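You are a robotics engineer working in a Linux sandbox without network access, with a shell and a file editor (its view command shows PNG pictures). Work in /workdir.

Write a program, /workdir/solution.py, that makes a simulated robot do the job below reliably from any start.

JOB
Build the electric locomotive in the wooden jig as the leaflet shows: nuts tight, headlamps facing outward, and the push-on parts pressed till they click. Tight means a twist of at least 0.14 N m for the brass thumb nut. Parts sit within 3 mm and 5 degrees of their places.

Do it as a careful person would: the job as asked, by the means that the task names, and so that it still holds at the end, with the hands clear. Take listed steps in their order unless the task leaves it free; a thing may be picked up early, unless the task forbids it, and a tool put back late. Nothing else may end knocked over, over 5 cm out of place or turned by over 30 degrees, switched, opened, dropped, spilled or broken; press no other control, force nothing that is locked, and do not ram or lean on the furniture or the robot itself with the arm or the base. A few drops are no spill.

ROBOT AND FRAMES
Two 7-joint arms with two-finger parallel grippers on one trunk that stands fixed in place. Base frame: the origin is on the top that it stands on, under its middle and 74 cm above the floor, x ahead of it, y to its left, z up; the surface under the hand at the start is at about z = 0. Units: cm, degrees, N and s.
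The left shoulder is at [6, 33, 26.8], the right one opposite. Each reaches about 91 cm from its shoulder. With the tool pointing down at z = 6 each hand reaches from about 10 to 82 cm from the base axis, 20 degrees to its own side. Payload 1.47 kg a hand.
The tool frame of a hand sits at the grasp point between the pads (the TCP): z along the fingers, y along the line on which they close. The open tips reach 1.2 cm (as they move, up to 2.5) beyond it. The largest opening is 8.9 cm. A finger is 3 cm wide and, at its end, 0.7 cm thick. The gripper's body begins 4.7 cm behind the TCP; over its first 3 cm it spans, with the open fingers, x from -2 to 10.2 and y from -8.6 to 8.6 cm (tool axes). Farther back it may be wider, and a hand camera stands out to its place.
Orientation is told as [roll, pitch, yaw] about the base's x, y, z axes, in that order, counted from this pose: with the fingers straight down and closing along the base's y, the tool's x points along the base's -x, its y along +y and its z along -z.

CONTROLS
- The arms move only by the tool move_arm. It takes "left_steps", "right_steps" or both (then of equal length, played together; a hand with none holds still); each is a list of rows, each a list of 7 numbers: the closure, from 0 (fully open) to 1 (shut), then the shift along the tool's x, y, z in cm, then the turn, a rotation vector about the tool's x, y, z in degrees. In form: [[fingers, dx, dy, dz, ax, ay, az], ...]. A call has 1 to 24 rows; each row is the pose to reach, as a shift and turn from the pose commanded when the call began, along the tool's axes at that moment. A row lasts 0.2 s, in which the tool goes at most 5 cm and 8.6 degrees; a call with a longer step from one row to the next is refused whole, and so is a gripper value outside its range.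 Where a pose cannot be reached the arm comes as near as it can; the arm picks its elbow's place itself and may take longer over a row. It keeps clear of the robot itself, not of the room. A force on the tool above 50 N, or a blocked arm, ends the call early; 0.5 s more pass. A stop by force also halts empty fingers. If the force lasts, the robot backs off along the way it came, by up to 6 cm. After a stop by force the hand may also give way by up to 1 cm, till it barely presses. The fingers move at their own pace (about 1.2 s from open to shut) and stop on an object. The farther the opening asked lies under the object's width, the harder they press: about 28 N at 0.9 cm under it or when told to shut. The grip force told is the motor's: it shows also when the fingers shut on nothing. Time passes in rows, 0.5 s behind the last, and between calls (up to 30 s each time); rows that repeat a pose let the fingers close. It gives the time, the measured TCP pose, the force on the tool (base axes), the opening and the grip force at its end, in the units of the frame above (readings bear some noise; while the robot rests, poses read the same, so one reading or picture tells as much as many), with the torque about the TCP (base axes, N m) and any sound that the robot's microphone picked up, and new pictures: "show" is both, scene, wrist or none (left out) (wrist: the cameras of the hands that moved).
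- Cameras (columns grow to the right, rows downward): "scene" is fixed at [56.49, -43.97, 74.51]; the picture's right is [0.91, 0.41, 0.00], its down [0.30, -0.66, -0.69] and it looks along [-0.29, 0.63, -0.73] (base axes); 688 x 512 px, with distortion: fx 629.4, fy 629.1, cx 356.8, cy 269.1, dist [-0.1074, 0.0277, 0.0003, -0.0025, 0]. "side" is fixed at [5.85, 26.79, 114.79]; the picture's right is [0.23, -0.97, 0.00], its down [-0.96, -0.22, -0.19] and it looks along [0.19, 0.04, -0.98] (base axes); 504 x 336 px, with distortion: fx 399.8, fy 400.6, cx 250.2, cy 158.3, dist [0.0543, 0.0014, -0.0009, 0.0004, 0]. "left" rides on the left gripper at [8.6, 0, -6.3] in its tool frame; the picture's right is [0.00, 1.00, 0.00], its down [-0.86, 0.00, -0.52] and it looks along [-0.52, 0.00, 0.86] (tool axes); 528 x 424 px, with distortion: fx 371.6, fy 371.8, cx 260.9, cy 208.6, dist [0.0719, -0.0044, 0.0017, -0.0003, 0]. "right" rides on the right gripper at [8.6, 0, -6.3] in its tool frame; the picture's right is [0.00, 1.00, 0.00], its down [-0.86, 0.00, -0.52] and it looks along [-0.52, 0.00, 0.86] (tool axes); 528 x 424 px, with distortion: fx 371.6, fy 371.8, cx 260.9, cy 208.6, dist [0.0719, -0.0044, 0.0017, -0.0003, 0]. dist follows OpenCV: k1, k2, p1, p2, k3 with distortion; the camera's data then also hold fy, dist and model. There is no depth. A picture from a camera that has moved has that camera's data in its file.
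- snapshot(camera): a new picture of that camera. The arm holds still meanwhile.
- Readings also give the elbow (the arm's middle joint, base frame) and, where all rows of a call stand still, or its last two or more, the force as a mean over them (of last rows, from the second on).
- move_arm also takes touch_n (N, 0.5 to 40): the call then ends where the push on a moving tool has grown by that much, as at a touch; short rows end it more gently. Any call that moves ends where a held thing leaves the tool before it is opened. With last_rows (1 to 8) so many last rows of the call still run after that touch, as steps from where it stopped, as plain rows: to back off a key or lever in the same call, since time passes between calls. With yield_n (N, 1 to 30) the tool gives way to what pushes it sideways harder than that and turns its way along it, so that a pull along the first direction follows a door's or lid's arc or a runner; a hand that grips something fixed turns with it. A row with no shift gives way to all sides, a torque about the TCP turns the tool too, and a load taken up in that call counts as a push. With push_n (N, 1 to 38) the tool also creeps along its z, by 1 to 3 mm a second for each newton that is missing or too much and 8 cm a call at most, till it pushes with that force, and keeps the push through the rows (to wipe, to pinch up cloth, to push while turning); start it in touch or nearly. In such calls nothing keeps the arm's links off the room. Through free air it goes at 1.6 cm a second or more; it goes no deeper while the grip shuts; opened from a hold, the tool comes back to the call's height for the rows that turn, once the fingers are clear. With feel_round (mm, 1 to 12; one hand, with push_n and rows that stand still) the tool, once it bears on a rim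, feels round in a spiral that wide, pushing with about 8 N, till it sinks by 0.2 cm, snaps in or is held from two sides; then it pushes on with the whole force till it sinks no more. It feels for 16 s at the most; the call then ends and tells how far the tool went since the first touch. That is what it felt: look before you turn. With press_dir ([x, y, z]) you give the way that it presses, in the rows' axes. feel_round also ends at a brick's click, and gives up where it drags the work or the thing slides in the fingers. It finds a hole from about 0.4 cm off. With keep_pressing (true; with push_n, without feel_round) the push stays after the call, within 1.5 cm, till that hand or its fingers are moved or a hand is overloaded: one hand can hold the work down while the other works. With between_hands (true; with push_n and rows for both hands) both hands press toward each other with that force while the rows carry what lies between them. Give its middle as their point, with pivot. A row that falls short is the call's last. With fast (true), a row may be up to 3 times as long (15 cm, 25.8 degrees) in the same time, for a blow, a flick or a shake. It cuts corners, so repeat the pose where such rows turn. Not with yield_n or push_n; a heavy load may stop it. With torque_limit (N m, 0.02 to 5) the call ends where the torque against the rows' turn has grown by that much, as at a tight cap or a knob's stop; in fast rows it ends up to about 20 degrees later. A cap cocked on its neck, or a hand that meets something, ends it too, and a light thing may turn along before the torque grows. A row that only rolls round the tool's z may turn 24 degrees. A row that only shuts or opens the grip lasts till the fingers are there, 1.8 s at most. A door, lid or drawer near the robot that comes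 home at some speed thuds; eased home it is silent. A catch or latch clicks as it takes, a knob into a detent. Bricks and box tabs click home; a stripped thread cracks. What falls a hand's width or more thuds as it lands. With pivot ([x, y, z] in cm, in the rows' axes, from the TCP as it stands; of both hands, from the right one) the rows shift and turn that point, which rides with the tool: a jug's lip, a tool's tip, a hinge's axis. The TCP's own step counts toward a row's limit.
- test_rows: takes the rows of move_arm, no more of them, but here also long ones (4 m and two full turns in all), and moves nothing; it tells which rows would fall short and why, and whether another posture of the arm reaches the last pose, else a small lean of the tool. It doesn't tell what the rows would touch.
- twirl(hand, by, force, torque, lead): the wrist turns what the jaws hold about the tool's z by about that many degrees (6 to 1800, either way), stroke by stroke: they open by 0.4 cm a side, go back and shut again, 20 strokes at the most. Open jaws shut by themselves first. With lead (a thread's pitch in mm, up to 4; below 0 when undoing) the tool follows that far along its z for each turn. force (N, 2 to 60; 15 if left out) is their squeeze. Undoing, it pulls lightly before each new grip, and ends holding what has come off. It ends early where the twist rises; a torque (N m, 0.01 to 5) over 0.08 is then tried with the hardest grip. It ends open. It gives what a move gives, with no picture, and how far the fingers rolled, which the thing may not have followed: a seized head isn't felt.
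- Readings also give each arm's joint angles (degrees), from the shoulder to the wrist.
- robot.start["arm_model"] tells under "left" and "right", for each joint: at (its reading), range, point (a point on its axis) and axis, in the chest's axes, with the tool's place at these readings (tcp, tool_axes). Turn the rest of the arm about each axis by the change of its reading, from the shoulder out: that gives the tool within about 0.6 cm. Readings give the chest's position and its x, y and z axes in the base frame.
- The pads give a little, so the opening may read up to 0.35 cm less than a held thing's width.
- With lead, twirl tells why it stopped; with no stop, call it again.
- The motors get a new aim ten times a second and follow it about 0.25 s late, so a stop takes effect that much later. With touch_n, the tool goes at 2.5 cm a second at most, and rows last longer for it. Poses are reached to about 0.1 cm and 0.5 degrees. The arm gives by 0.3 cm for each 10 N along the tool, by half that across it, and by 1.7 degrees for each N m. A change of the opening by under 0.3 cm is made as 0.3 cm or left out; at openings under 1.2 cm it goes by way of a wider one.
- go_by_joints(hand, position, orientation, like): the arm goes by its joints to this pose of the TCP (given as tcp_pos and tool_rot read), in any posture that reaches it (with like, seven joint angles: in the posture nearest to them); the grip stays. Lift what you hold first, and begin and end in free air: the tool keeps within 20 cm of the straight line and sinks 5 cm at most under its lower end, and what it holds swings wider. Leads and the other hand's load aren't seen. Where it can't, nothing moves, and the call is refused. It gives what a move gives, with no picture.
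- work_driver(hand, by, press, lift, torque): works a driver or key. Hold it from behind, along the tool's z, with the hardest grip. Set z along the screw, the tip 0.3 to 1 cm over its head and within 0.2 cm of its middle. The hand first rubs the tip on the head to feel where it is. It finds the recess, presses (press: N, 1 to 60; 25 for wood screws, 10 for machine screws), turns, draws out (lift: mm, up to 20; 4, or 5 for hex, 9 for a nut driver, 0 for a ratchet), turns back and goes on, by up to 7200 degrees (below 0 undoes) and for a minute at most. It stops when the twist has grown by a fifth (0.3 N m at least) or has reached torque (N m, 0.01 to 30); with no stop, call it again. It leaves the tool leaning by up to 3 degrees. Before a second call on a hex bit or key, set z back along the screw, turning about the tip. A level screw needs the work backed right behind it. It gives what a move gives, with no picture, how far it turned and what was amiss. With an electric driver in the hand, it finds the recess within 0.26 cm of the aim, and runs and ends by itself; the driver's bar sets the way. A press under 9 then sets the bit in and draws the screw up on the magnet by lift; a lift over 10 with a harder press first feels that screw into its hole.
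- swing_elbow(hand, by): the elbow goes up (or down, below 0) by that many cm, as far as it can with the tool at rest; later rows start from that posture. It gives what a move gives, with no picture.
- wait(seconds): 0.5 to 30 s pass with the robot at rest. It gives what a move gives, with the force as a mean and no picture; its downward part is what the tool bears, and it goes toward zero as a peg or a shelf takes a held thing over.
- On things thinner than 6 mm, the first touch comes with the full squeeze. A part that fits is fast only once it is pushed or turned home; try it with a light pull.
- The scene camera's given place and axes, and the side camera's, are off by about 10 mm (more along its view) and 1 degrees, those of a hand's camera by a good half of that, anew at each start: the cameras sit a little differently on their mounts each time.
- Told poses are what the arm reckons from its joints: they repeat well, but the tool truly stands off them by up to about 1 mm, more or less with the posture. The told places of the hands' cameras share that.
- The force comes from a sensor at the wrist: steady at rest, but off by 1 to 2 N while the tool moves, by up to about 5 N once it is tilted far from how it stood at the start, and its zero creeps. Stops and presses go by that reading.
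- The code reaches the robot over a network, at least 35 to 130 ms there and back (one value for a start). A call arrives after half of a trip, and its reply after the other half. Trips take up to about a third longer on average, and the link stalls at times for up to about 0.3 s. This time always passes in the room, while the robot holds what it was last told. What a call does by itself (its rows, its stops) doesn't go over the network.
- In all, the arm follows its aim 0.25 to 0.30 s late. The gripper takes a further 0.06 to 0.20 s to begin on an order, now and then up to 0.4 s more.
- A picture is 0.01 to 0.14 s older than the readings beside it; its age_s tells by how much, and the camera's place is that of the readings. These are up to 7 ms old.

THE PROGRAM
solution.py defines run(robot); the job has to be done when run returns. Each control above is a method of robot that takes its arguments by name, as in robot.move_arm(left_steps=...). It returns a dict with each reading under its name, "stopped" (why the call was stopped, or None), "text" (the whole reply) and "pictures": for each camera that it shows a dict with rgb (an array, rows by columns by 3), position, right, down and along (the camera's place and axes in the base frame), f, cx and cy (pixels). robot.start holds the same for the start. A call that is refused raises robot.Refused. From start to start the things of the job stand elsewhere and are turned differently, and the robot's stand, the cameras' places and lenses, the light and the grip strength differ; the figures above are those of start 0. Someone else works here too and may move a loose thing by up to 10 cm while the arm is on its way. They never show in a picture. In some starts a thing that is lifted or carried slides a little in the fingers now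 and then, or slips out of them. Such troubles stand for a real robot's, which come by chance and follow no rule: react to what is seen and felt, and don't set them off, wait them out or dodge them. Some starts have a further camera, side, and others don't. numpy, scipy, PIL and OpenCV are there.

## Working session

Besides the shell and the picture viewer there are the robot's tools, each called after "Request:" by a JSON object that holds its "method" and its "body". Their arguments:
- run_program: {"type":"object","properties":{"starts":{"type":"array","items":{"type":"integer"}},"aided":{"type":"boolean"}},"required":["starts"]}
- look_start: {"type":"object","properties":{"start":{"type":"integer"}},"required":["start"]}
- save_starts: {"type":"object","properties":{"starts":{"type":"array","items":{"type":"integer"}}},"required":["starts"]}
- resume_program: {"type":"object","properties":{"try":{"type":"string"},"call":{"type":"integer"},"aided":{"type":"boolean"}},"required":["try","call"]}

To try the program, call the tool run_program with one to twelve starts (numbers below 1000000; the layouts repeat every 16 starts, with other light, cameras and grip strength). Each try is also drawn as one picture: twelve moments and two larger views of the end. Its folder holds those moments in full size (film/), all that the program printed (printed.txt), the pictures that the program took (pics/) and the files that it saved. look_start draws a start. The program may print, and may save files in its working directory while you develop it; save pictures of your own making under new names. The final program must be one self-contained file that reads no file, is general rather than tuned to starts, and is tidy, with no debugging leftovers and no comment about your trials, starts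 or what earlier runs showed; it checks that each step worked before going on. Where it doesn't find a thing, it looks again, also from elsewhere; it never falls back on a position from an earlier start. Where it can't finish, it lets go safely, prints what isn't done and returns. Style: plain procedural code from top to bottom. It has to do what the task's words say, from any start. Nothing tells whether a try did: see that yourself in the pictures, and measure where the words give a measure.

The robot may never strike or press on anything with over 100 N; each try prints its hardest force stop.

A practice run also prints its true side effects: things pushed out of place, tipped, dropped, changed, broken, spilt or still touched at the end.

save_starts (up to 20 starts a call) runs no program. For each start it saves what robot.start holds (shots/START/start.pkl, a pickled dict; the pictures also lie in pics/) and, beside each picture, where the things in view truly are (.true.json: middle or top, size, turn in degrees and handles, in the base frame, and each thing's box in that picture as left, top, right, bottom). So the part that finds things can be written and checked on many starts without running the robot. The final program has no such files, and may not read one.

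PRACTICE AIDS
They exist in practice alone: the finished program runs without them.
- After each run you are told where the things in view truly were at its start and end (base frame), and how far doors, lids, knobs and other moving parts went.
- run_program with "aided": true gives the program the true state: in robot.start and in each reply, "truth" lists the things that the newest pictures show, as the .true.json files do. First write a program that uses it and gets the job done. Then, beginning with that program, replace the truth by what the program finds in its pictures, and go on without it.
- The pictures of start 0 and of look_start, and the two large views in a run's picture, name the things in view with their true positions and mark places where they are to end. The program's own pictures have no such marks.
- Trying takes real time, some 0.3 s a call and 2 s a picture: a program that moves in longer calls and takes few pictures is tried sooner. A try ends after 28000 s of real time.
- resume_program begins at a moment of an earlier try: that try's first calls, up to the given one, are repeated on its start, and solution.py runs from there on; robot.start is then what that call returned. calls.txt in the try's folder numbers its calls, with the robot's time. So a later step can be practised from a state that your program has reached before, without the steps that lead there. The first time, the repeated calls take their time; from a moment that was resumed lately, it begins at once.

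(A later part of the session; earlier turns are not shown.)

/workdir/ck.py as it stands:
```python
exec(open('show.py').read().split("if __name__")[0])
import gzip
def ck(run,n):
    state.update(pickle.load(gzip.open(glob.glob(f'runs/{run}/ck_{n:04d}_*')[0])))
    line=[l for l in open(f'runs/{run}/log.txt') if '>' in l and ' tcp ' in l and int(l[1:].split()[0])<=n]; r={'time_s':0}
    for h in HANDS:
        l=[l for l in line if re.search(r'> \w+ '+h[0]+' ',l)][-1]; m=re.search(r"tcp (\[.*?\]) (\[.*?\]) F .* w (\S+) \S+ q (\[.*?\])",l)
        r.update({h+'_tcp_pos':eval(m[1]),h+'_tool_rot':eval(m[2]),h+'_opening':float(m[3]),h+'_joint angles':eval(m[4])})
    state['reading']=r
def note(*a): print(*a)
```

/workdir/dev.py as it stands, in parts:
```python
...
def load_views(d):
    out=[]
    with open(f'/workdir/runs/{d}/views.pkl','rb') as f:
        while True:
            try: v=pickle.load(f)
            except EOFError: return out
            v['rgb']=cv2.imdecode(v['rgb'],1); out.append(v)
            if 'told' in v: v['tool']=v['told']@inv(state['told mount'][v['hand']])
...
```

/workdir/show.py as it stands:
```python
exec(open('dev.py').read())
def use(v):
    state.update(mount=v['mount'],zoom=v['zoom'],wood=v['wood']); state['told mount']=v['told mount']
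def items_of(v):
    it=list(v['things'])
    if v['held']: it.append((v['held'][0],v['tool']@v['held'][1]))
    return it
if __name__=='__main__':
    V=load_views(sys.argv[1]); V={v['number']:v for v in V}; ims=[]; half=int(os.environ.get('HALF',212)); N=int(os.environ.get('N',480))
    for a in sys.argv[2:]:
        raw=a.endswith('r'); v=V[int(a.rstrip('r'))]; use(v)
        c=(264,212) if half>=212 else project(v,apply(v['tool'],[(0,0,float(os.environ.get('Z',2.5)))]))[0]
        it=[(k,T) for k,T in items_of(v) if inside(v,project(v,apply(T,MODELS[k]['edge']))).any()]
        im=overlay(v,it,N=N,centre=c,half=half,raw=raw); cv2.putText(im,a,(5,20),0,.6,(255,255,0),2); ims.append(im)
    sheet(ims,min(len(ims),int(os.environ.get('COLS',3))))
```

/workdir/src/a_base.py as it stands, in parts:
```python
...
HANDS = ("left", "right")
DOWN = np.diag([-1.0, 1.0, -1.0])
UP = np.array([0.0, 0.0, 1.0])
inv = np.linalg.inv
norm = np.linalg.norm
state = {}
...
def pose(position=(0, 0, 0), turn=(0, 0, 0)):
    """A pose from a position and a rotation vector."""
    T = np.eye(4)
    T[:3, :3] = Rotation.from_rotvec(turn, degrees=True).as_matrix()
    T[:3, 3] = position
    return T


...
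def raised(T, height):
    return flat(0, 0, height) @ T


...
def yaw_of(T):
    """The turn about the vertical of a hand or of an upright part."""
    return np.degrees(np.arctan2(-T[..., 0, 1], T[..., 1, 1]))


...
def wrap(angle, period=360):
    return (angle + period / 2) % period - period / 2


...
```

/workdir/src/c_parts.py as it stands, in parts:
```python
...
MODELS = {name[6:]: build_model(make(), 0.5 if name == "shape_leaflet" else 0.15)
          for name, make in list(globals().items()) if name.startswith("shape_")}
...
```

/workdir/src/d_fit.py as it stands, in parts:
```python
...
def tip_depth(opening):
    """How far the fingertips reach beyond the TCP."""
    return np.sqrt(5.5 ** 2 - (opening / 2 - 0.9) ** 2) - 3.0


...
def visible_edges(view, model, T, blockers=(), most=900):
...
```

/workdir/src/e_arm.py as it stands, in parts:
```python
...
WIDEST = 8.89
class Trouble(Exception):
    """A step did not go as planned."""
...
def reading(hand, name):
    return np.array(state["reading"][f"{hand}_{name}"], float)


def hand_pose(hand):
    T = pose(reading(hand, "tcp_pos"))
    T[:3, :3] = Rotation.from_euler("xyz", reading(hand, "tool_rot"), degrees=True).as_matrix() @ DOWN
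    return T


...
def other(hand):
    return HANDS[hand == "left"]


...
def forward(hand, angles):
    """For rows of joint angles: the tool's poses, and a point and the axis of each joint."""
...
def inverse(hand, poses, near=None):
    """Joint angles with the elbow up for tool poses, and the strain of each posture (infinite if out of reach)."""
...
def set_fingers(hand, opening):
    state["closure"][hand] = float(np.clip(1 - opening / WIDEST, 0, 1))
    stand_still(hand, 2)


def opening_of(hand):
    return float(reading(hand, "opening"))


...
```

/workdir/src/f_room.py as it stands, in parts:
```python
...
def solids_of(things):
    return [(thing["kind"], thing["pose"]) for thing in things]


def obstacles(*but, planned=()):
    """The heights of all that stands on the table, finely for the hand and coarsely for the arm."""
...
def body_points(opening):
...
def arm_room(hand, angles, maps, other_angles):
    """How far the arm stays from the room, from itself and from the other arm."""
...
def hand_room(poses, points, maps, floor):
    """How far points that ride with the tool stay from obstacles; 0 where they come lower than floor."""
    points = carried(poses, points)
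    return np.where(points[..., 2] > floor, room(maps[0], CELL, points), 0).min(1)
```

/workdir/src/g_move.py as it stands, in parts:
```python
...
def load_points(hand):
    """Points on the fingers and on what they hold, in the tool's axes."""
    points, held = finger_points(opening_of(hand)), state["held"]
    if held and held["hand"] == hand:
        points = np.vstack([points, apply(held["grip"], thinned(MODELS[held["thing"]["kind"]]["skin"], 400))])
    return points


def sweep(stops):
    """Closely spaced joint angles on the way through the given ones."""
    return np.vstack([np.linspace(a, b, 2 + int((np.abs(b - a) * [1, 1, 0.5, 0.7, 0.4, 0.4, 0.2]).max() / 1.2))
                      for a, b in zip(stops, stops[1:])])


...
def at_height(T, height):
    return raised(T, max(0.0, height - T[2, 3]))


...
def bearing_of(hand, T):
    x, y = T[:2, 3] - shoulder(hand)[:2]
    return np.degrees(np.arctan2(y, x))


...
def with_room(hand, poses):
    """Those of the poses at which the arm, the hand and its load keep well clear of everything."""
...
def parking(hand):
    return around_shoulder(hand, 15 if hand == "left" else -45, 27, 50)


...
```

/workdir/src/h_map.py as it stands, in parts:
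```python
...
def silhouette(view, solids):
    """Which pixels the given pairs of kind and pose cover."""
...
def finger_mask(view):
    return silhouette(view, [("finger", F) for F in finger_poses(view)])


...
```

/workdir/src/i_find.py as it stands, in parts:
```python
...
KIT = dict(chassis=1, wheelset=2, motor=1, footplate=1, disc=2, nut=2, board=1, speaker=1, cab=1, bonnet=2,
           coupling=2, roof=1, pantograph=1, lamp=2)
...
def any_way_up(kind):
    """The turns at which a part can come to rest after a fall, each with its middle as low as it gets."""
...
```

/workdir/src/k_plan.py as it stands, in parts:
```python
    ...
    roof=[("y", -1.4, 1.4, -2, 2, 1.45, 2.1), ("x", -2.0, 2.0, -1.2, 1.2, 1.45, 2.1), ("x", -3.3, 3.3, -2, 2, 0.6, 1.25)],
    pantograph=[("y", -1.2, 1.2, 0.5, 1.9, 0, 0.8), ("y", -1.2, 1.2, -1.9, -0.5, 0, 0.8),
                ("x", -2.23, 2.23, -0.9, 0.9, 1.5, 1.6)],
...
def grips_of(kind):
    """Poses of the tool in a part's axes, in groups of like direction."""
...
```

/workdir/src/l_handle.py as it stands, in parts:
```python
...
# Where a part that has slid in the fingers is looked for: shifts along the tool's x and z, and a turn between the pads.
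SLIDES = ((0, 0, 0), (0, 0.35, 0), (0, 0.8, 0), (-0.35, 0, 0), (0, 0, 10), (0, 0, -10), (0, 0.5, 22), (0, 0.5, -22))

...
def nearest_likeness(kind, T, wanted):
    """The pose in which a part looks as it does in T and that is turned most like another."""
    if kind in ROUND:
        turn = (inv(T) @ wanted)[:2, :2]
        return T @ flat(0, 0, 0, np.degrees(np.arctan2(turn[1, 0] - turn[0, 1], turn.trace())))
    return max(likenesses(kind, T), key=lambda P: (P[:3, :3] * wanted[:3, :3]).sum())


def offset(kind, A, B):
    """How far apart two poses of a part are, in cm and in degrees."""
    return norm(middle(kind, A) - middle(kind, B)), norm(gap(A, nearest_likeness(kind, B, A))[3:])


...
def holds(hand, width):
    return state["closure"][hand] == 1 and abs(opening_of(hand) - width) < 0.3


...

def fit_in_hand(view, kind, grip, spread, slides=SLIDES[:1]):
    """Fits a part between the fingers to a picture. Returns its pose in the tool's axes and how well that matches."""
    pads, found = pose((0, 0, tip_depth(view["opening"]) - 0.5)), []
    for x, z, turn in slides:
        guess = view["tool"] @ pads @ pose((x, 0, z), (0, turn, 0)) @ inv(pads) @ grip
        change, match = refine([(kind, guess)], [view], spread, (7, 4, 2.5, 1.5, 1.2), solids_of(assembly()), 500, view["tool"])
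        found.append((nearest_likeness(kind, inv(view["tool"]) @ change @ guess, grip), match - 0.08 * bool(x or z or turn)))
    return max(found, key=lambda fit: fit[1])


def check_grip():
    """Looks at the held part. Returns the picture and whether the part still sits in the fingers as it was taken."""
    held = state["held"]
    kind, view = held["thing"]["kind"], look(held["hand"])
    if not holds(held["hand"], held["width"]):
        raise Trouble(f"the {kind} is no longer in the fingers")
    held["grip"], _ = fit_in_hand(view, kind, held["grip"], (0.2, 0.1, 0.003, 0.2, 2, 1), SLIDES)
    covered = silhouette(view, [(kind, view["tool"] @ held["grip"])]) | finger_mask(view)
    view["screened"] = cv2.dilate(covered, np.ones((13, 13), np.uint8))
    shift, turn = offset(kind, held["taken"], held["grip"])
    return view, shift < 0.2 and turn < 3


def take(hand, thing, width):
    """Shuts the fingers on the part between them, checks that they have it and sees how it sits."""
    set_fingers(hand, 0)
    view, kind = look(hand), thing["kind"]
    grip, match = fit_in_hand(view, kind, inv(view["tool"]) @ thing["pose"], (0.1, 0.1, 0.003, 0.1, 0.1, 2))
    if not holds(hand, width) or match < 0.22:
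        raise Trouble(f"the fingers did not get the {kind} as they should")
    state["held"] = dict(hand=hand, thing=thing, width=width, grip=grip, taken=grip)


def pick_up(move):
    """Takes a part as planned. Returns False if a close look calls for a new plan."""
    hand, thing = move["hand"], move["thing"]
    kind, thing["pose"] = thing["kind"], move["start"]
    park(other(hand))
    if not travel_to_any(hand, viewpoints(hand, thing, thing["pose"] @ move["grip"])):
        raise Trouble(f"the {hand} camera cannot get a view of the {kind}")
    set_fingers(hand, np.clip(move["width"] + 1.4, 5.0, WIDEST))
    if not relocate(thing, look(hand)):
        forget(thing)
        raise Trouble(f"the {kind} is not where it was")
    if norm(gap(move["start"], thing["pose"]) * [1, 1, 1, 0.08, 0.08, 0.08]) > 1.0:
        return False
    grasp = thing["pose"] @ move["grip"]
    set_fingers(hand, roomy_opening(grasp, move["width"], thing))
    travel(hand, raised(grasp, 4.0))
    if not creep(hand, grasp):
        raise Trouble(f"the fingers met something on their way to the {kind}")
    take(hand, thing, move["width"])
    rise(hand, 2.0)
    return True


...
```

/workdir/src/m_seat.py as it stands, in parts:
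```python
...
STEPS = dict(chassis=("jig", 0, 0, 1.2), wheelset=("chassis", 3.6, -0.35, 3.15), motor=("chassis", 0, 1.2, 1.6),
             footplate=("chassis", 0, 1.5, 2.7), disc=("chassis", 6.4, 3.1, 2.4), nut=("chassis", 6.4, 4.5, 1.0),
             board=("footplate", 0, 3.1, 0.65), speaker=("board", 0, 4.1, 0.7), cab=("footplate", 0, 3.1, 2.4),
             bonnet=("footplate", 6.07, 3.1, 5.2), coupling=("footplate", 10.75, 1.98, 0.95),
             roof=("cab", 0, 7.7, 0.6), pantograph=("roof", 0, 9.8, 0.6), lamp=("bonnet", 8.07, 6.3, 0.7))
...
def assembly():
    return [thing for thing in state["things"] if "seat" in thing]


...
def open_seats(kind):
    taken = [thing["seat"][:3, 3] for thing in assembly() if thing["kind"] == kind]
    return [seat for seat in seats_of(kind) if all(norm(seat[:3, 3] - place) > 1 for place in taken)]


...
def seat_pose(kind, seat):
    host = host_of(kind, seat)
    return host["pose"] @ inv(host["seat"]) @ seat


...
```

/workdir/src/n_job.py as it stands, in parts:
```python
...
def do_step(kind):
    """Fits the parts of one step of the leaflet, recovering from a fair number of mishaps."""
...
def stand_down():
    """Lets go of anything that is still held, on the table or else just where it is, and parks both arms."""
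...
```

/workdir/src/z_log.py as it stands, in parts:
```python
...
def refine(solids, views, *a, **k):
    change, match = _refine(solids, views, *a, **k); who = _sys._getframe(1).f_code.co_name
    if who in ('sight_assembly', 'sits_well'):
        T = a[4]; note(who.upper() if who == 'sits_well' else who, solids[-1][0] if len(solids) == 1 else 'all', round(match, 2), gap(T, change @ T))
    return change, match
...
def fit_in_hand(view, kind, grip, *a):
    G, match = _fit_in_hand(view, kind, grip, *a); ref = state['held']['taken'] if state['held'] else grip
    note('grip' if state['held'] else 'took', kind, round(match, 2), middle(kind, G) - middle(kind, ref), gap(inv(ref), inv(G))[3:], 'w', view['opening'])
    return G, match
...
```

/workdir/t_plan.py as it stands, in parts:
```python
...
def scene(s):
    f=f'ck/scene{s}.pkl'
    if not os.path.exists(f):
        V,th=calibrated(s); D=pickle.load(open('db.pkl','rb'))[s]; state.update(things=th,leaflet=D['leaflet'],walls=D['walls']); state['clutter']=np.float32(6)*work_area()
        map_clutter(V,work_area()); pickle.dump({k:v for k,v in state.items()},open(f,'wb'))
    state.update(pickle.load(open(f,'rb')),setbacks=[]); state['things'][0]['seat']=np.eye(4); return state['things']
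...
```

```bash
cd /workdir; cat > t.py <<'EOF'
exec(open('ck.py').read().replace("def note","def note2"))
V=load_views('018_start12'); state['things']=[]; last=None; t0=time.process_time(); n=0
for v in V:
    if not v['held'] or v['opening']<.5: continue
    use(v); kind,G=v['held']
    if abs(v['opening']-3.16)<.1 and kind=='pantograph': continue
    if (kind,v['call']//25)==last: continue
    last=kind,v['call']//25
    state['things']=[dict(kind=k,pose=T,seat=1) for k,T in v['things'] if T[2,3]>1]
    G0,m=fit_in_hand(v,kind,G,(0.2, 0.1, 0.003, 0.2, 2, 1),SLIDES); o=[f"{v['number']} {kind} {m:.2f} {np.round(offset(kind,G,G0),2)}"]; n+=1
    pads=pose((0,0,tip_depth(v['opening'])-.5))
    for d,r in [((0,0,-.3),0),((0,0,-.7),0),((.3,0,0),0),((0,0,0),7),((0,0,-.3),-15)]:
        P=pads@pose(d,(0,r,0))@inv(pads)@G; G1,m=fit_in_hand(v,kind,P,(0.2, 0.1, 0.003, 0.2, 2, 1),SLIDES); s,t=offset(kind,P,G1); n+=1
        o.append('ok' if s>.2 or t>3 else 'MISS'); o[-1]+='(%.1f,%.0f)'%offset(kind,G,G1)
    print(*o)
print((time.process_time()-t0)/n)
EOF
python t.py | head -50
cat > t2.py <<'EOF'
exec(open('t_plan.py').read().split("if __name__")[0])
for k in KIT:
    t=time.process_time(); g=grips_of(k); print(k,len(g),round(time.process_time()-t,1),[tuple(np.round(pose(turn=r)[2,:3],2).tolist()) for r in any_way_up(k)])
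EOF
python t2.py
```

```text
51 disc 0.60 [0.03 0.34] ok(0.6,3) ok(0.2,0) ok(0.0,2) ok(0.1,1) ok(0.2,7)
57 disc 0.83 [0.01 0.24] ok(0.1,0) ok(0.1,1) ok(0.0,0) ok(0.0,1) ok(0.1,1)
63 disc 0.70 [0.01 0.56] ok(0.1,0) ok(0.1,0) ok(0.0,1) ok(0.0,0) ok(0.2,1)
67 disc 0.82 [0.02 0.23] ok(0.1,0) ok(0.1,1) ok(0.0,0) ok(0.0,1) ok(0.1,2)
75 nut 0.57 [0.01 0.37] ok(0.1,0) ok(0.1,0) ok(0.0,0) ok(0.0,1) ok(0.2,15)
77 nut 0.58 [0.02 0.47] ok(0.1,0) ok(0.1,0) ok(0.0,1) ok(0.0,0) MISS(0.3,14)
92 nut 0.57 [0.   0.07] ok(0.1,0) ok(0.1,0) ok(0.0,0) ok(0.1,0) ok(0.2,1)
96 nut 0.53 [0.01 0.46] ok(0.1,0) ok(0.1,0) ok(0.0,0) ok(0.0,1) MISS(0.3,15)
101 nut 0.73 [0.09 0.3 ] ok(0.1,1) ok(0.2,1) ok(0.1,0) ok(0.1,1) ok(0.3,37)
107 board 0.67 [0.01 0.29] ok(0.1,1) ok(0.1,1) ok(0.0,0) ok(0.1,2) ok(0.2,8)
115 speaker 0.88 [0.01 0.83] ok(0.1,1) ok(0.1,2) ok(0.0,1) ok(0.0,1) ok(0.2,3)
123 cab 0.55 [0.01 0.07] ok(0.1,0) ok(0.1,1) ok(0.0,0) ok(0.0,0) MISS(0.4,15)
126 cab 0.52 [0.   0.18] ok(0.1,0) ok(0.2,0) ok(0.0,0) ok(0.0,0) MISS(0.4,15)
131 bonnet 0.87 [0.02 0.35] ok(0.1,0) ok(0.1,1) ok(0.0,0) ok(0.0,0) MISS(0.4,14)
133 bonnet 0.86 [0.  0.5] ok(0.1,1) ok(0.1,1) ok(0.0,0) ok(0.0,2) MISS(0.4,14)
139 bonnet 0.77 [0.01 0.08] ok(0.1,0) ok(0.1,0) ok(0.0,0) ok(0.0,0) ok(0.4,11)
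147 coupling 0.89 [0.   0.83] ok(0.1,1) ok(0.1,0) ok(0.0,0) ok(0.0,2) ok(0.4,6)
151 coupling 0.65 [0.08 1.55] ok(0.1,1) ok(0.1,1) ok(0.1,2) ok(0.1,3) ok(0.3,7)
154 coupling 0.49 [0.15 0.61] MISS(0.3,1) ok(0.4,1) MISS(0.3,1) MISS(0.2,6) MISS(0.4,15)
159 coupling 0.84 [0.01 1.07] ok(0.1,1) ok(0.1,2) ok(0.0,1) ok(0.1,2) ok(0.2,4)
162 coupling 0.00 [0. 0.] MISS(0.3,0) ok(0.6,10) MISS(0.3,0) MISS(0.1,7) ok(0.4,15)
167 roof 0.61 [0.06 0.39] ok(0.1,0) ok(0.2,1) ok(0.1,0) ok(0.1,0) ok(0.2,2)
170 roof 0.58 [0.06 0.16] ok(0.1,0) ok(0.2,1) ok(0.1,0) ok(0.1,0) ok(0.2,2)
223 lamp 0.59 [0.04 0.59] ok(0.4,1) ok(0.2,0) ok(0.1,10) MISS(0.1,7) ok(0.3,37)
227 lamp 0.80 [0.02 0.55] ok(0.1,1) ok(0.2,1) ok(0.0,1) MISS(0.0,4) ok(0.3,6)
230 lamp 0.77 [0.01 0.92] ok(0.1,1) ok(0.2,1) ok(0.0,1) MISS(0.1,5) ok(0.4,3)
235 lamp 0.75 [0.01 2.16] ok(0.1,2) ok(0.2,2) ok(0.1,2) MISS(0.0,4) ok(0.3,6)
239 lamp 0.62 [0.03 0.57] ok(0.1,0) ok(0.2,1) ok(0.0,1) MISS(0.1,7) ok(0.2,16)
243 lamp 0.82 [0.04 0.64] ok(0.1,1) ok(0.1,0) ok(0.0,0) ok(0.1,3) ok(0.3,5)
244 lamp 0.82 [0.01 0.39] ok(0.1,0) ok(0.2,0) ok(0.0,0) ok(0.0,1) ok(0.3,5)
0.11217716725555554
chassis 4808 3.7 [(0.0, 0.0, 1.0), (0.0, 1.0, 0.0), (-1.0, 0.0, 0.0), (0.0, 0.0, -1.0)]
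wheelset 10298 4.3 [(0.0, 0.0, 1.0), (0.0, 1.0, 0.0)]
motor 12742 2.8 [(0.0, 0.0, 1.0), (0.0, 1.0, 0.0), (-1.0, 0.0, 0.0), (0.0, 0.0, -1.0)]
footplate 4230 2.4 [(0.0, 0.0, 1.0), (0.0, 1.0, 0.0), (0.0, -0.0, -1.0)]
disc 2902 0.3 [(0.0, 0.0, 1.0), (-0.11, 0.99, -0.0), (0.0, 0.0, -1.0)]
nut 2618 0.2 [(0.0, 0.0, 1.0), (-0.11, 0.99, -0.0), (0.0, 0.0, -1.0)]
board 11250 2.6 [(0.0, 0.0, 1.0), (0.0, 1.0, 0.0), (-1.0, 0.0, 0.0), (0.0, 0.0, -1.0)]
speaker 2666 0.6 [(0.0, 0.0, 1.0), (-0.31, 0.9, 0.31), (0.0, 0.0, -1.0)]
cab 19196 5.0 [(0.0, 0.0, 1.0), (0.0, 1.0, 0.0), (-1.0, 0.0, 0.0), (0.0, 0.0, -1.0)]
bonnet 17514 3.8 [(0.0, 0.0, 1.0), (0.0, 1.0, 0.0), (-0.0, -1.0, 0.0), (-1.0, 0.0, 0.0), (1.0, 0.0, 0.0), (0.14, 0.0, -0.99)]
coupling 6780 0.6 [(0.0, 0.0, 1.0), (0.0, 1.0, 0.0), (-0.0, -1.0, 0.0), (-1.0, 0.0, 0.0), (1.0, 0.0, 0.0), (0.0, 0.0, -1.0)]
roof 5964 3.3 [(0.0, 0.0, 1.0), (0.0, 1.0, 0.0), (-1.0, 0.0, 0.0), (0.0, 0.0, -1.0)]
pantograph 6966 4.3 [(0.0, 0.0, 1.0), (-0.0, 0.97, 0.25), (-0.98, 0.0, 0.21), (0.0, 0.0, -1.0)]
lamp 8880 3.3 [(0.0, 0.0, 1.0), (0.0, 1.0, 0.0), (-0.0, -1.0, 0.0), (-1.0, 0.0, 0.0), (0.98, -0.0, 0.2)]
```

```bash
cd /workdir; python - <<'EOF'
def sub(path, old, new, count=1):
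    s=open(path).read()
    assert old in s, (path, old)
    open(path,'w').write(s.replace(old,new,count))
s=open('src/l_handle.py').read()
a=s.index('def fit_in_hand'); b=s.index('def pick_up')
s=s[:a]+'''def fit_in_hand(view, kind, grip, spread, slides=SLIDES[:1]):
    """Fits a part between the fingers to a picture. Returns its pose in the tool's axes and how well that matches."""
    pads, found = pose((0, 0, tip_depth(view["opening"]) - 0.5)), []
    for x, z, turn in slides:
        slid = bool(x or z or turn)
        guess = view["tool"] @ pads @ pose((x, 0, z), (0, turn, 0)) @ inv(pads) @ grip
        change, match = refine([(kind, guess)], [view], spread, (12, 9) * slid + (7, 4, 2.5, 1.5, 1.2),
                               solids_of(assembly()), 500, view["tool"])
        found.append((nearest_likeness(kind, inv(view["tool"]) @ change @ guess, grip), match - 0.08 * slid))
    return max(found, key=lambda fit: fit[1])


def check_grip():
    """Looks at the held part. Returns the picture and whether the part still sits in the fingers as it was taken."""
    held = state["held"]
    kind, view, match = held["thing"]["kind"], look(held["hand"]), 1.0
    if not holds(held["hand"], held["width"]):
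        raise Trouble(f"the {kind} is no longer in the fingers")
    shown, possible = (len(visible_edges(view, MODELS[kind], view["tool"] @ held["grip"], blockers))
                       for blockers in (solids_of(assembly()), ()))
    if shown > 0.7 * possible:
        held["grip"], match = fit_in_hand(view, kind, held["grip"], (0.2, 0.1, 0.003, 0.2, 2, 1), SLIDES)
    covered = silhouette(view, [(kind, view["tool"] @ held["grip"])]) | finger_mask(view)
    view["screened"] = cv2.dilate(covered, np.ones((13, 13), np.uint8))
    shift, turn = offset(kind, held["taken"], held["grip"])
    return view, shift < 0.2 and turn < 3 and match > 0.45 * held["match"]


def take(hand, thing, width):
    """Shuts the fingers on the part between them, checks that they have it and sees how it sits."""
    set_fingers(hand, 0)
    view, kind = look(hand), thing["kind"]
    grip, match = fit_in_hand(view, kind, inv(view["tool"]) @ thing["pose"], (0.1, 0.1, 0.003, 0.1, 0.1, 2))
    if not holds(hand, width) or match < 0.22:
        raise Trouble(f"the fingers did not get the {kind} as they should")
    state["held"] = dict(hand=hand, thing=thing, width=width, grip=grip, taken=grip, match=match)


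'''+s[b:]
open('src/l_handle.py','w').write(s)
sub('src/l_handle.py','(0, 0, 10), (0, 0, -10), (0, 0.5, 22), (0, 0.5, -22))','(0, 0.1, 8), (0, 0.1, -8), (0, 0.3, 17), (0, 0.3, -17))')
EOF
cat > t_mock.py <<'EOF'
exec(open('t_plan.py').read().split("if __name__")[0])
class Mock:
    class Refused(Exception): pass
    def __init__(s):
        s.T={h:parking(h) for h in HANDS}; s.q={h:inverse(h,s.T[h])[0][0] for h in HANDS}; s.w=dict.fromkeys(HANDS,WIDEST); s.n=0; s.top=0
    def r(s,**k):
        s.n+=1; o=dict(stopped=None,time_s=0); o.update(k)
        for h in HANDS: o.update({h+'_tcp_pos':s.T[h][:3,3],h+'_tool_rot':Rotation.from_matrix(s.T[h][:3,:3]@DOWN).as_euler('xyz',degrees=True),h+'_opening':s.w[h],h+'_joint angles':s.q[h]})
        return o
    def go_by_joints(s,hand,position,orientation,like):
        T=pose(position); T[:3,:3]=Rotation.from_euler('xyz',orientation,degrees=True).as_matrix()@DOWN; s.T[hand]=T; s.q[hand]=np.array(like)
        if state['held']: s.top=max(s.top,T[2,3])
        return s.r()
    def move_arm(s,**k):
        h='left' if 'left_steps' in k else 'right'; row=k[h+'_steps'][-1]; assert len(k[h+'_steps'])<=24
        D=pose(row[1:4],row[4:]); s.T[h]=s.T[h]@D; stop=None
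        if state['held'] and held_pose is not None and k.get('touch_n')==2.0: s.T[h]=raised(s.T[h],1.0); stop='touch'
        if norm(row[1:])>0:
            q,st=inverse(h,s.T[h],s.q[h]); s.q[h]=q[0]
            if not np.isfinite(st[0]): print('  UNREACH',h,s.T[h][:3,3],q[0].round(),sys._getframe(3).f_code.co_name)
        s.w[h]=(1-row[0])*WIDEST if row[0]<1 else state['move']['width']
        return s.r(heard='snap' if k.get('push_n',0)>=18 else None,stopped=stop)
    def wait(s,seconds): return s.r()
    def twirl(s,**k): return s.r(stopped='torque')
def look(hand): return dict(tool=hand_pose(hand),opening=opening_of(hand))
def relocate(*a): return True
def fit_in_hand(view,kind,grip,*a): return grip,.8
def check_grip(): return None,True
def sight_assembly(*a): return True
def sits_well(*a): return True
def update_map(*a): pass
if __name__=='__main__':
  for s in map(int,sys.argv[1:]):
    scene(s); t=time.process_time(); m=Mock(); state.update(robot=m,reading=m.r(),closure=dict.fromkeys(HANDS,0.),clicks=0,faults=[],move=None,held=None)
    try:
        for kind in STEPS: do_step(kind)
        stand_down()
    except Trouble as e: print('GIVE UP',e)
    print(s,'calls',m.n,'top',round(m.top),state['faults'],round(time.process_time()-t),flush=True)
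EOF
python t.py | grep -c MISS; (python t_mock.py 0 1 2 3 4 5 6 7 > o0 2>&1 & python t_mock.py 8 9 10 11 12 13 14 15 > o1 2>&1; wait); cat o0 o1 | cut -c1-200 | head -70
```

```text
6
Still running in the background as job /tmp/bash_jobs.1000/a2badedb7409 (pid 5342).
```

```bash
cd /workdir; cat o0 o1 | cut -c1-200 | head -70
```

```text
Trying again, as the right arm has no clear way.
Trying again, as the right arm has no clear way.
Trying again, as the right arm has no way to the seat of the pantograph.
Trying again, as the right arm has no way to the seat of the pantograph.
Trying again, as the right camera cannot get a view of the lamp.
0 calls 601 top 26 [] 132
Trying again, as the left camera cannot get a view of the speaker.
Trying again, as the left camera cannot get a view of the speaker.
Trying again, as the right arm has no clear way.
Trying again, as the left camera cannot get a view of the speaker.
Trying again, as the left camera cannot get a view of the speaker.
Trying again, as the right arm has no clear way.
Trying again, as the right arm has no clear way.
Trying again, as the right camera cannot get a view of the speaker.
Trying again, as the left arm has no clear way.
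Trying again, as the left arm has no clear way.
Trying again, as the left arm has no clear way.
Trying again, as the left arm has no clear way.
Trying again, as the left arm has no clear way.
Trying again, as the left arm has no clear way.
Trying again, as the left arm has no clear way.
Trying again, as the left arm has no clear way.
Trying again, as the left arm has no clear way.
Trying again, as the left arm has no clear way.
GIVE UP the left arm has no clear way
1 calls 752 top 26 [] 188
Trying again, as the right arm has no way to the seat of the cab.
Trying again, as the right arm has no way to the seat of the roof.
Trying again, as the right arm has no way to the seat of the pantograph.
Trying again, as the right arm has no way to the seat of the pantograph.
2 calls 612 top 21 [] 63
3 calls 571 top 21 [] 53
Trying again, as the right arm has no clear way.
Trying again, as the right arm has no clear way.
Trying again, as the right arm has no clear way.
Trying again, as the right arm has no clear way.
4 calls 563 top 26 [] 58
Trying again, as the right camera cannot get a view of the chassis.
5 calls 572 top 26 [] 66
6 calls 540 top 21 [] 62
Trying again, as the right arm has no clear way.
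Trying again, as the right arm has no clear way.
7 calls 604 top 22 [] 101
Trying again, as the right camera cannot get a view of the wheelset.
Trying again, as the right arm has no clear way.
Trying again, as the left camera cannot get a view of the lamp.
8 calls 584 top 22 [] 128
Trying again, as the left arm has no clear way.
Trying again, as the left arm has no clear way.
  UNREACH left [64.58 82.66  7.53] [-35.  77.  -0.  24. -18.  70.  65.] rise
Trying again, as the left camera cannot get a view of the motor.
  UNREACH left [64.58 82.66 10.93] [-33.  67.  -7.  38. -12.  66.  64.] rise
Trying again, as the left arm has no clear way.
  UNREACH left [64.58 82.66  7.53] [-35.  77.  -0.  24. -18.  70.  65.] rise
Trying again, as the left camera cannot get a view of the motor.
  UNREACH left [64.58 82.66 10.93] [-33.  67.  -7.  38. -12.  66.  64.] rise
Trying again, as the left arm has no clear way.
  UNREACH left [64.58 82.66  7.53] [-35.  77.  -0.  24. -18.  70.  65.] rise
Trying again, as the left camera cannot get a view of the motor.
  UNREACH left [64.58 82.66 10.93] [-33.  67.  -7.  38. -12.  66.  64.] rise
Trying again, as the left arm has no clear way.
  UNREACH left [64.58 82.66  7.53] [-35.  77.  -0.  24. -18.  70.  65.] rise
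Trying again, as the left camera cannot get a view of the motor.
  UNREACH left [64.58 82.66 10.93] [-33.  67.  -7.  38. -12.  66.  64.] rise
Trying again, as the left arm has no clear way.
  UNREACH left [64.58 82.66  7.53] [-35.  77.  -0.  24. -18.  70.  65.] rise
GIVE UP the left camera cannot get a view of the motor
9 calls 178 top 13 [] 58
Trying again, as the right arm has no clear way.
  UNREACH left [27.11 23.17  8.71] [ 25. -36.  -0. 174.   0.  42. -65.] creep
```

```bash
cd /workdir; tail -3 o1; cat >> t_mock.py <<'EOF'
EOF
python - <<'EOF'
s=open('t_mock.py').read()
s=s.replace("if __name__=='__main__':\n  for s","""def why(hand,goal):
    maps=obstacles(); start,now=hand_pose(hand),reading(hand,'joint angles'); oq=reading(other(hand),'joint angles')
    def d(T): return f"{T[:3,3].round(0)} yaw {wrap(yaw_of(T)-bearing_of(hand,T)-180):.0f} tilt {np.degrees(np.arcsin(T[2,0])):.0f}"
    print('   from',d(start),now.round().astype(int),'to',d(goal),inverse(hand,goal)[0][0].round().astype(int))
    for h in (10,16,26):
        stops=[at_height(start,h),at_height(goal,h),goal]; A,st=inverse(hand,stops); l,r=inverse(hand,stops[0],now); A[0],st[0]=(l[0],r[0]) if h>start[2,3] else (now,0)
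        Q=sweep(A[:-1]); P=forward(hand,Q)[0]; f=lambda g:'%.1f/%.1f@%.1f/%.1f'%(g[0],g.min(),g.argmin()/len(g),g[-1])
        print('    h',h,st.round(1),'arm',f(arm_room(hand,Q,maps,oq)),'load',f(hand_room(P,load_points(hand),maps,5.7)),'body',f(hand_room(P,body_points(opening_of(hand)),maps,5.7)),'down',f(arm_room(hand,sweep(A[-2:]),maps,oq)))
_travel=travel
def travel(hand,goal):
    try: _travel(hand,goal)
    except Trouble:
        print('  NOWAY',hand,sys._getframe(1).f_code.co_name,state['move'] and state['move']['thing']['kind']); why(hand,goal); raise
_tta=travel_to_any
def travel_to_any(hand,poses):
    r=_tta(hand,poses); who=sys._getframe(1).f_code.co_name
    if not r and who!='search':
        ok=with_room(hand,poses); print('  NOANY',hand,who,state['move']['thing']['kind'],len(ok),'strain',np.isfinite(inverse(hand,np.array(poses))[1]).sum())
        why(hand,ok[0] if len(ok) else poses[0])
    return r
def recover(count):
    # cheat: skip the troubled part
    m=state['move']; a=m['thing']; state['held']=None; a['seat']=open_seats(a['kind'])[0]; a['pose']=seat_pose(a['kind'],a['seat']); M=state['robot']; M.__init__(); state.update(reading=M.r(),move=None)
if __name__=='__main__':
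  for s""")
open('t_mock.py','w').write(s)
EOF
(timeout 500 python t_mock.py 0 1 2 4 5 > o0 2>&1 & timeout 500 python t_mock.py 7 8 9 10 > o1 2>&1; wait); cat o0 o1 | grep -v Trying | cut -c1-220 | head -130
```

```text
Trying again, as the right camera cannot get a view of the motor.
Trying again, as the right camera cannot get a view of the board.
15 calls 577 top 22 [] 76
  NOWAY right pick_up chassis
   from [22. 30. 17.] yaw 22 tilt 30 [ 74  22   1 108  29  24 -48] to [21. 32.  7.] yaw 22 tilt 30 [ 74  36   3 104  37  15 -56]
    h 10 [0.  0.1 0.2] arm 0.6/0.5@0.2/1.3 load 2.5/2.5@0.0/2.5 body 2.5/2.5@0.0/2.5 down 1.3/1.3@0.0/2.6
    h 16 [0.  0.1 0.2] arm 0.6/-0.3@0.8/-0.3 load 2.5/2.5@0.0/2.5 body 2.5/2.5@0.0/2.5 down -0.3/-0.3@0.0/2.6
    h 26 [0.1 0.  0.2] arm 0.3/-0.4@0.8/-0.4 load 2.5/2.5@0.0/2.5 body 2.5/2.5@0.0/2.5 down -0.4/-1.1@0.4/2.6
  NOANY right bring_over pantograph 0 strain 5
   from [49.  1.  5.] yaw -51 tilt 0 [ 39  29   0 110   0  41  51] to [35. 30. 21.] yaw 25 tilt -0 [ 65  55   0  38   0  87 -25]
    h 10 [0.  0.5 0.5] arm 6.5/-0.7@1.0/-0.7 load 2.5/2.5@0.0/2.5 body 2.5/1.3@0.1/2.5 down -0.7/-0.7@0.0/-0.7
    h 16 [0.  0.5 0.5] arm 6.5/-0.7@1.0/-0.7 load 2.5/2.5@0.0/2.5 body 2.5/2.5@0.0/2.5 down -0.7/-0.7@0.0/-0.7
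    h 26 [0.  inf 0.5] arm 6.5/-1.2@1.0/-1.2 load 2.5/2.5@0.0/2.5 body 2.5/2.5@0.0/2.5 down -1.2/-1.9@0.4/-0.7
  NOANY right pick_up lamp 0 strain 28
   from [ 25. -52.  50.] yaw 0 tilt 0 [-45 -29   0  98   0 111   0] to [30. 11.  5.] yaw -89 tilt 60 [ 83  40   0 105 -56  76 146]
    h 10 [0.  0.4 0.5] arm 6.5/-3.7@1.0/-3.7 load 2.5/2.5@0.0/2.5 body 2.5/2.5@0.0/2.5 down -3.7/-3.7@0.0/-1.2
    h 16 [0.  0.4 0.5] arm 6.5/-4.4@1.0/-4.4 load 2.5/2.5@0.0/2.5 body 2.5/2.5@0.0/2.5 down -4.4/-4.6@0.2/-1.2
    h 26 [0.  0.4 0.5] arm 6.5/-0.6@1.0/-0.6 load 2.5/2.5@0.0/2.5 body 2.5/2.5@0.0/2.5 down -0.6/-5.4@0.5/-1.2
0 calls 62 top 17 [] 109
  NOANY left pick_up speaker 16 strain 29
   from [22. -3. 13.] yaw -114 tilt -0 [  66   -6    0  141    0   45 -114] to [-4. 15. 12.] yaw -46 tilt -5 [125 -49  -2 172  -6  60 -39]
    h 10 [0.  1.7 1.7] arm 6.5/-4.9@0.5/2.8 load 2.5/0.0@0.5/2.5 body 2.5/0.0@0.2/2.5 down 2.8/2.8@0.0/2.8
    h 16 [0.  1.2 1.7] arm 6.5/-4.9@0.5/2.9 load 2.5/0.0@0.5/2.5 body 2.5/0.0@0.2/2.5 down 2.9/2.8@0.8/2.8
    h 26 [0.  0.1 1.7] arm 6.5/-4.9@0.5/2.1 load 2.5/0.0@0.5/2.5 body 2.5/0.0@0.2/2.5 down 2.1/2.1@0.0/2.8
  NOWAY left pick_up pantograph
   from [ 11. -13.  14.] yaw 94 tilt -5 [ 82   6   0 126   7  49  87] to [  7. -15.   7.] yaw 58 tilt -40 [75 35  0 99 28 78 32]
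    h 10 [0.  0.1 0.1] arm 2.2/-0.1@0.9/-0.1 load 2.5/2.5@0.0/2.5 body 2.5/2.5@0.0/2.5 down -0.1/-0.1@0.5/-0.1
    h 16 [0.  0.1 0.1] arm 2.3/-0.1@1.0/-0.1 load 2.5/2.5@0.0/2.5 body 2.5/2.5@0.0/2.5 down -0.1/-0.2@0.8/-0.1
    h 26 [0.  0.1 0.1] arm 2.8/0.5@1.0/0.5 load 2.5/2.5@0.0/2.5 body 2.5/2.5@0.0/2.5 down 0.5/-1.3@0.3/-0.1
1 calls 92 top 17 [] 80
  NOANY right bring_over cab 0 strain 3
   from [50. -2.  7.] yaw 10 tilt 0 [ 35  24   0 113   0  43 -10] to [35. 32. 18.] yaw 24 tilt -0 [ 66  55   0  42   0  83 -24]
    h 10 [ 0. inf inf] arm 6.5/0.5@1.0/0.5 load 0.0/0.0@0.0/2.5 body 2.5/2.5@0.0/2.5 down 0.5/0.5@0.0/0.5
    h 16 [ 0. inf inf] arm 6.5/0.5@1.0/0.5 load 2.5/2.5@0.0/2.5 body 2.5/2.5@0.0/2.5 down 0.5/0.5@0.0/0.5
    h 26 [ 0. inf inf] arm 6.5/-1.8@1.0/-1.8 load 2.5/2.5@0.0/2.5 body 2.5/2.5@0.0/2.5 down -1.8/-1.8@0.0/0.5
  NOANY right bring_over roof 0 strain 3
   from [15.  8.  6.] yaw 2 tilt -0 [ 78   7   0 140   0  33  -2] to [35. 32. 20.] yaw 24 tilt -0 [ 66  55   0  40   0  85 -24]
    h 10 [ 0. inf inf] arm 4.3/-0.4@1.0/-0.4 load 2.5/2.0@0.5/2.5 body 2.5/2.5@0.0/2.5 down -0.4/-0.4@0.0/-0.4
    h 16 [ 0. inf inf] arm 4.3/-0.6@0.9/-0.4 load 2.5/2.5@0.0/2.5 body 2.5/2.5@0.0/2.5 down -0.4/-0.4@0.0/-0.4
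    h 26 [ 0. inf inf] arm 4.3/-1.8@1.0/-1.8 load 2.5/2.5@0.0/2.5 body 2.5/2.5@0.0/2.5 down -1.8/-1.8@0.0/-0.4
  NOANY right bring_over pantograph 0 strain 5
   from [42. -0.  5.] yaw 138 tilt 0 [  42   20    0  125    0   36 -138] to [35. 30. 21.] yaw 25 tilt -0 [ 65  56   0  36   0  88 -25]
    h 10 [0.  0.7 0.7] arm 6.5/-0.8@1.0/-0.8 load 2.5/2.5@0.0/2.5 body 2.5/2.5@0.0/2.5 down -0.8/-0.8@0.0/-0.8
    h 16 [0.  0.7 0.7] arm 6.5/-0.8@1.0/-0.8 load 2.5/2.5@0.0/2.5 body 2.5/2.5@0.0/2.5 down -0.8/-0.8@0.0/-0.8
    h 26 [0.  inf 0.7] arm 6.5/-1.2@1.0/-1.2 load 2.5/2.5@0.0/2.5 body 2.5/2.5@0.0/2.5 down -1.2/-1.3@0.2/-0.8
2 calls 99 top 17 [] 54
  NOWAY right pick_up lamp
   from [ 20. -31.   4.] yaw 145 tilt 60 [ -63   23   47  148   -1   75 -161] to [ 16. -28.   7.] yaw 128 tilt 60 [ -29    5   20  157   15   77 -172]
    h 10 [inf inf inf] arm 5.7/2.3@1.0/2.3 load 2.5/2.5@0.0/2.5 body 2.5/2.5@0.0/2.5 down 2.3/2.3@0.0/3.4
    h 16 [inf 2.1 inf] arm 5.0/1.4@0.9/1.4 load 2.5/2.5@0.0/2.5 body 2.5/2.5@0.0/2.5 down 1.4/1.4@0.0/3.4
    h 26 [1.5 1.  inf] arm 2.9/-0.7@0.9/-0.7 load 2.5/2.5@0.0/2.5 body 2.5/2.5@0.0/2.5 down -0.7/-0.7@0.0/3.4
4 calls 1 top 0 [] 58
  NOANY right pick_up chassis 0 strain 0
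   from [ 25. -52.  50.] yaw 0 tilt 0 [-45 -29   0  98   0 111   0] to [39. 33. 16.] yaw 34 tilt -0 [ 63  59   0  40   0  81 -34]
    h 10 [ 0. inf inf] arm 6.5/1.1@0.6/3.7 load 2.5/0.4@0.8/2.5 body 2.5/0.0@0.5/2.5 down 3.7/3.7@0.0/3.7
    h 16 [ 0. inf inf] arm 6.5/1.1@0.6/3.7 load 2.5/0.4@0.8/2.5 body 2.5/0.0@0.5/2.5 down 3.7/3.7@0.0/3.7
    h 26 [ 0. inf inf] arm 6.5/0.2@1.0/0.2 load 2.5/2.5@0.0/2.5 body 2.5/1.6@0.6/2.5 down 0.2/0.2@0.0/3.7
5 calls 546 top 26 [] 66
  NOWAY right pick_up disc
   from [22. 21. 18.] yaw -98 tilt -5 [ 72  20   0 100   6  60  93] to [15. 24.  7.] yaw -105 tilt -20 [ 75  31   0 105  28  45  79]
    h 10 [0.  0.1 0.1] arm 2.9/0.1@0.8/0.1 load 2.5/2.5@0.0/2.5 body 2.5/2.5@0.0/2.5 down 0.1/0.1@0.0/1.4
    h 16 [0.  0.1 0.1] arm 2.9/-1.8@0.9/-1.8 load 2.5/2.5@0.0/2.5 body 2.5/2.5@0.0/2.5 down -1.8/-1.8@0.0/1.4
    h 26 [0.  0.1 0.1] arm 3.8/-2.7@0.9/-2.7 load 2.5/2.5@0.0/2.5 body 2.5/2.5@0.0/2.5 down -2.7/-3.0@0.1/1.4
7 calls 396 top 22 [] 133
  NOANY right pick_up wheelset 0 strain 36
   from [32.  5. 10.] yaw 34 tilt -0 [ 56  10   0 128   0  42 -34] to [19. 25. 10.] yaw 17 tilt 20 [ 76  22   0 117  15  23 -30]
    h 10 [0. 0. 0.] arm 6.5/-0.4@0.9/-0.4 load 2.5/0.8@0.2/2.5 body 2.5/2.5@0.0/2.5 down -0.4/-0.4@0.0/-0.4
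    h 16 [0. 0. 0.] arm 6.5/-1.8@0.9/-1.8 load 2.5/2.5@0.0/2.5 body 2.5/2.5@0.0/2.5 down -1.8/-1.8@0.0/-0.4
    h 26 [0. 0. 0.] arm 6.5/-0.3@0.9/-0.3 load 2.5/2.5@0.0/2.5 body 2.5/2.5@0.0/2.5 down -0.3/-1.9@0.6/-0.4
  NOANY left pick_up lamp 0 strain 12
   from [45. -1.  7.] yaw 125 tilt 15 [ 45  27   0 107 -14  56 138] to [44. -7.  5.] yaw 130 tilt 60 [ 63  93  -9   8 -29 128 135]
    h 10 [ 0. inf inf] arm 6.0/1.5@1.0/1.5 load 2.5/2.5@0.0/2.5 body 2.5/2.5@0.0/2.5 down 1.5/-0.5@0.8/-0.5
    h 16 [ 0. inf inf] arm 6.5/2.5@1.0/2.5 load 2.5/2.5@0.0/2.5 body 2.5/2.5@0.0/2.5 down 2.5/-0.5@0.9/-0.5
    h 26 [ 0. inf inf] arm 6.5/6.5@0.0/6.5 load 2.5/2.5@0.0/2.5 body 2.5/2.5@0.0/2.5 down 6.5/-0.5@1.0/-0.5
8 calls 1 top 0 [] 60
  NOWAY left pick_up motor
   from [62. 78. 16.] yaw -164 tilt -5 [ -45   54   15   49  -14   73 -158] to [65. 83.  7.] yaw -125 tilt -20 [ -35   76    0   26  -18   69 -115]
    h 10 [0.  inf 1.8] arm 6.1/0.4@0.9/0.4 load 2.5/2.5@0.0/2.5 body 2.5/2.0@0.9/2.0 down 0.4/0.4@0.0/0.4
    h 16 [0.  inf 1.8] arm 6.1/1.7@0.9/1.7 load 2.5/2.5@0.0/2.5 body 2.5/1.5@0.9/1.5 down 1.7/0.2@0.6/0.4
    h 26 [inf inf 1.8] arm 6.5/4.3@0.7/4.6 load 2.5/2.5@0.0/2.5 body 2.5/2.5@0.0/2.5 down 4.6/0.1@0.8/0.4
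9 calls 453 top 22 [] 66
  NOWAY right pick_up cab
   from [11. 16.  9.] yaw 127 tilt 50 [  70   45    0   80   29   96 -149] to [ 5. 13.  8.] yaw 120 tilt 50 [  75   38    0   96   32   88 -149]
    h 10 [0.3 0.3 0.3] arm 2.5/-0.8@0.9/-0.8 load 2.5/2.2@0.9/2.2 body 2.5/2.5@0.0/2.5 down -0.8/-0.8@0.0/-0.6
    h 16 [0.2 0.2 0.3] arm -0.0/-0.5@0.5/-0.3 load 2.5/2.5@0.0/2.5 body 2.5/2.5@0.0/2.5 down -0.3/-0.9@0.4/-0.6
    h 26 [0.1 0.1 0.3] arm -0.1/-0.5@0.4/0.0 load 2.5/2.5@0.0/2.5 body 2.5/2.5@0.0/2.5 down 0.0/-1.3@0.3/-0.6
  UNREACH left [27.11 23.17  8.71] [ 25. -36.  -0. 174.   0.  42. -65.] creep
10 calls 244 top 21 [] 75
```

```bash
cd /workdir && ls && wc -l src/*.py && cat build.py
```

```text
build.py
cam.py
ck
ck.py
db.pkl
dev.py
fit5.pkl
fit5b.pkl
fit5c.pkl
fitdim.py
lg.sh
lib0.py
o0
o1
old
paints.pkl
pics
r0.pkl
r1.pkl
r2.pkl
rect.py
runs
shots
show.py
solution.py
src
start0
t.py
t2.py
t_mock.py
t_plan.py
t_rec.py
v
x_a.py
x_survey.py
    72 src/a_base.py
   135 src/b_solid.py
   140 src/c_parts.py
   213 src/d_fit.py
   129 src/e_arm.py
   112 src/f_room.py
   139 src/g_move.py
   105 src/h_map.py
   231 src/i_find.py
   103 src/j_survey.py
   186 src/k_plan.py
   151 src/l_handle.py
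   203 src/m_seat.py
   137 src/n_job.py
    87 src/z_log.py
  2143 total
import sys,glob
parts=sorted(glob.glob('/workdir/src/[a-y]_*.py'))
s=''.join(open(p).read() for p in parts)
if len(sys.argv)>1:
    s+='\n\n'+open('/workdir/src/z_log.py').read()
    for a in sys.argv[1:]:
        if a!='log': s+='\n\n'+open(a).read()
open('/workdir/solution.py','w').write(s); print(len(s.splitlines()),'lines')
```

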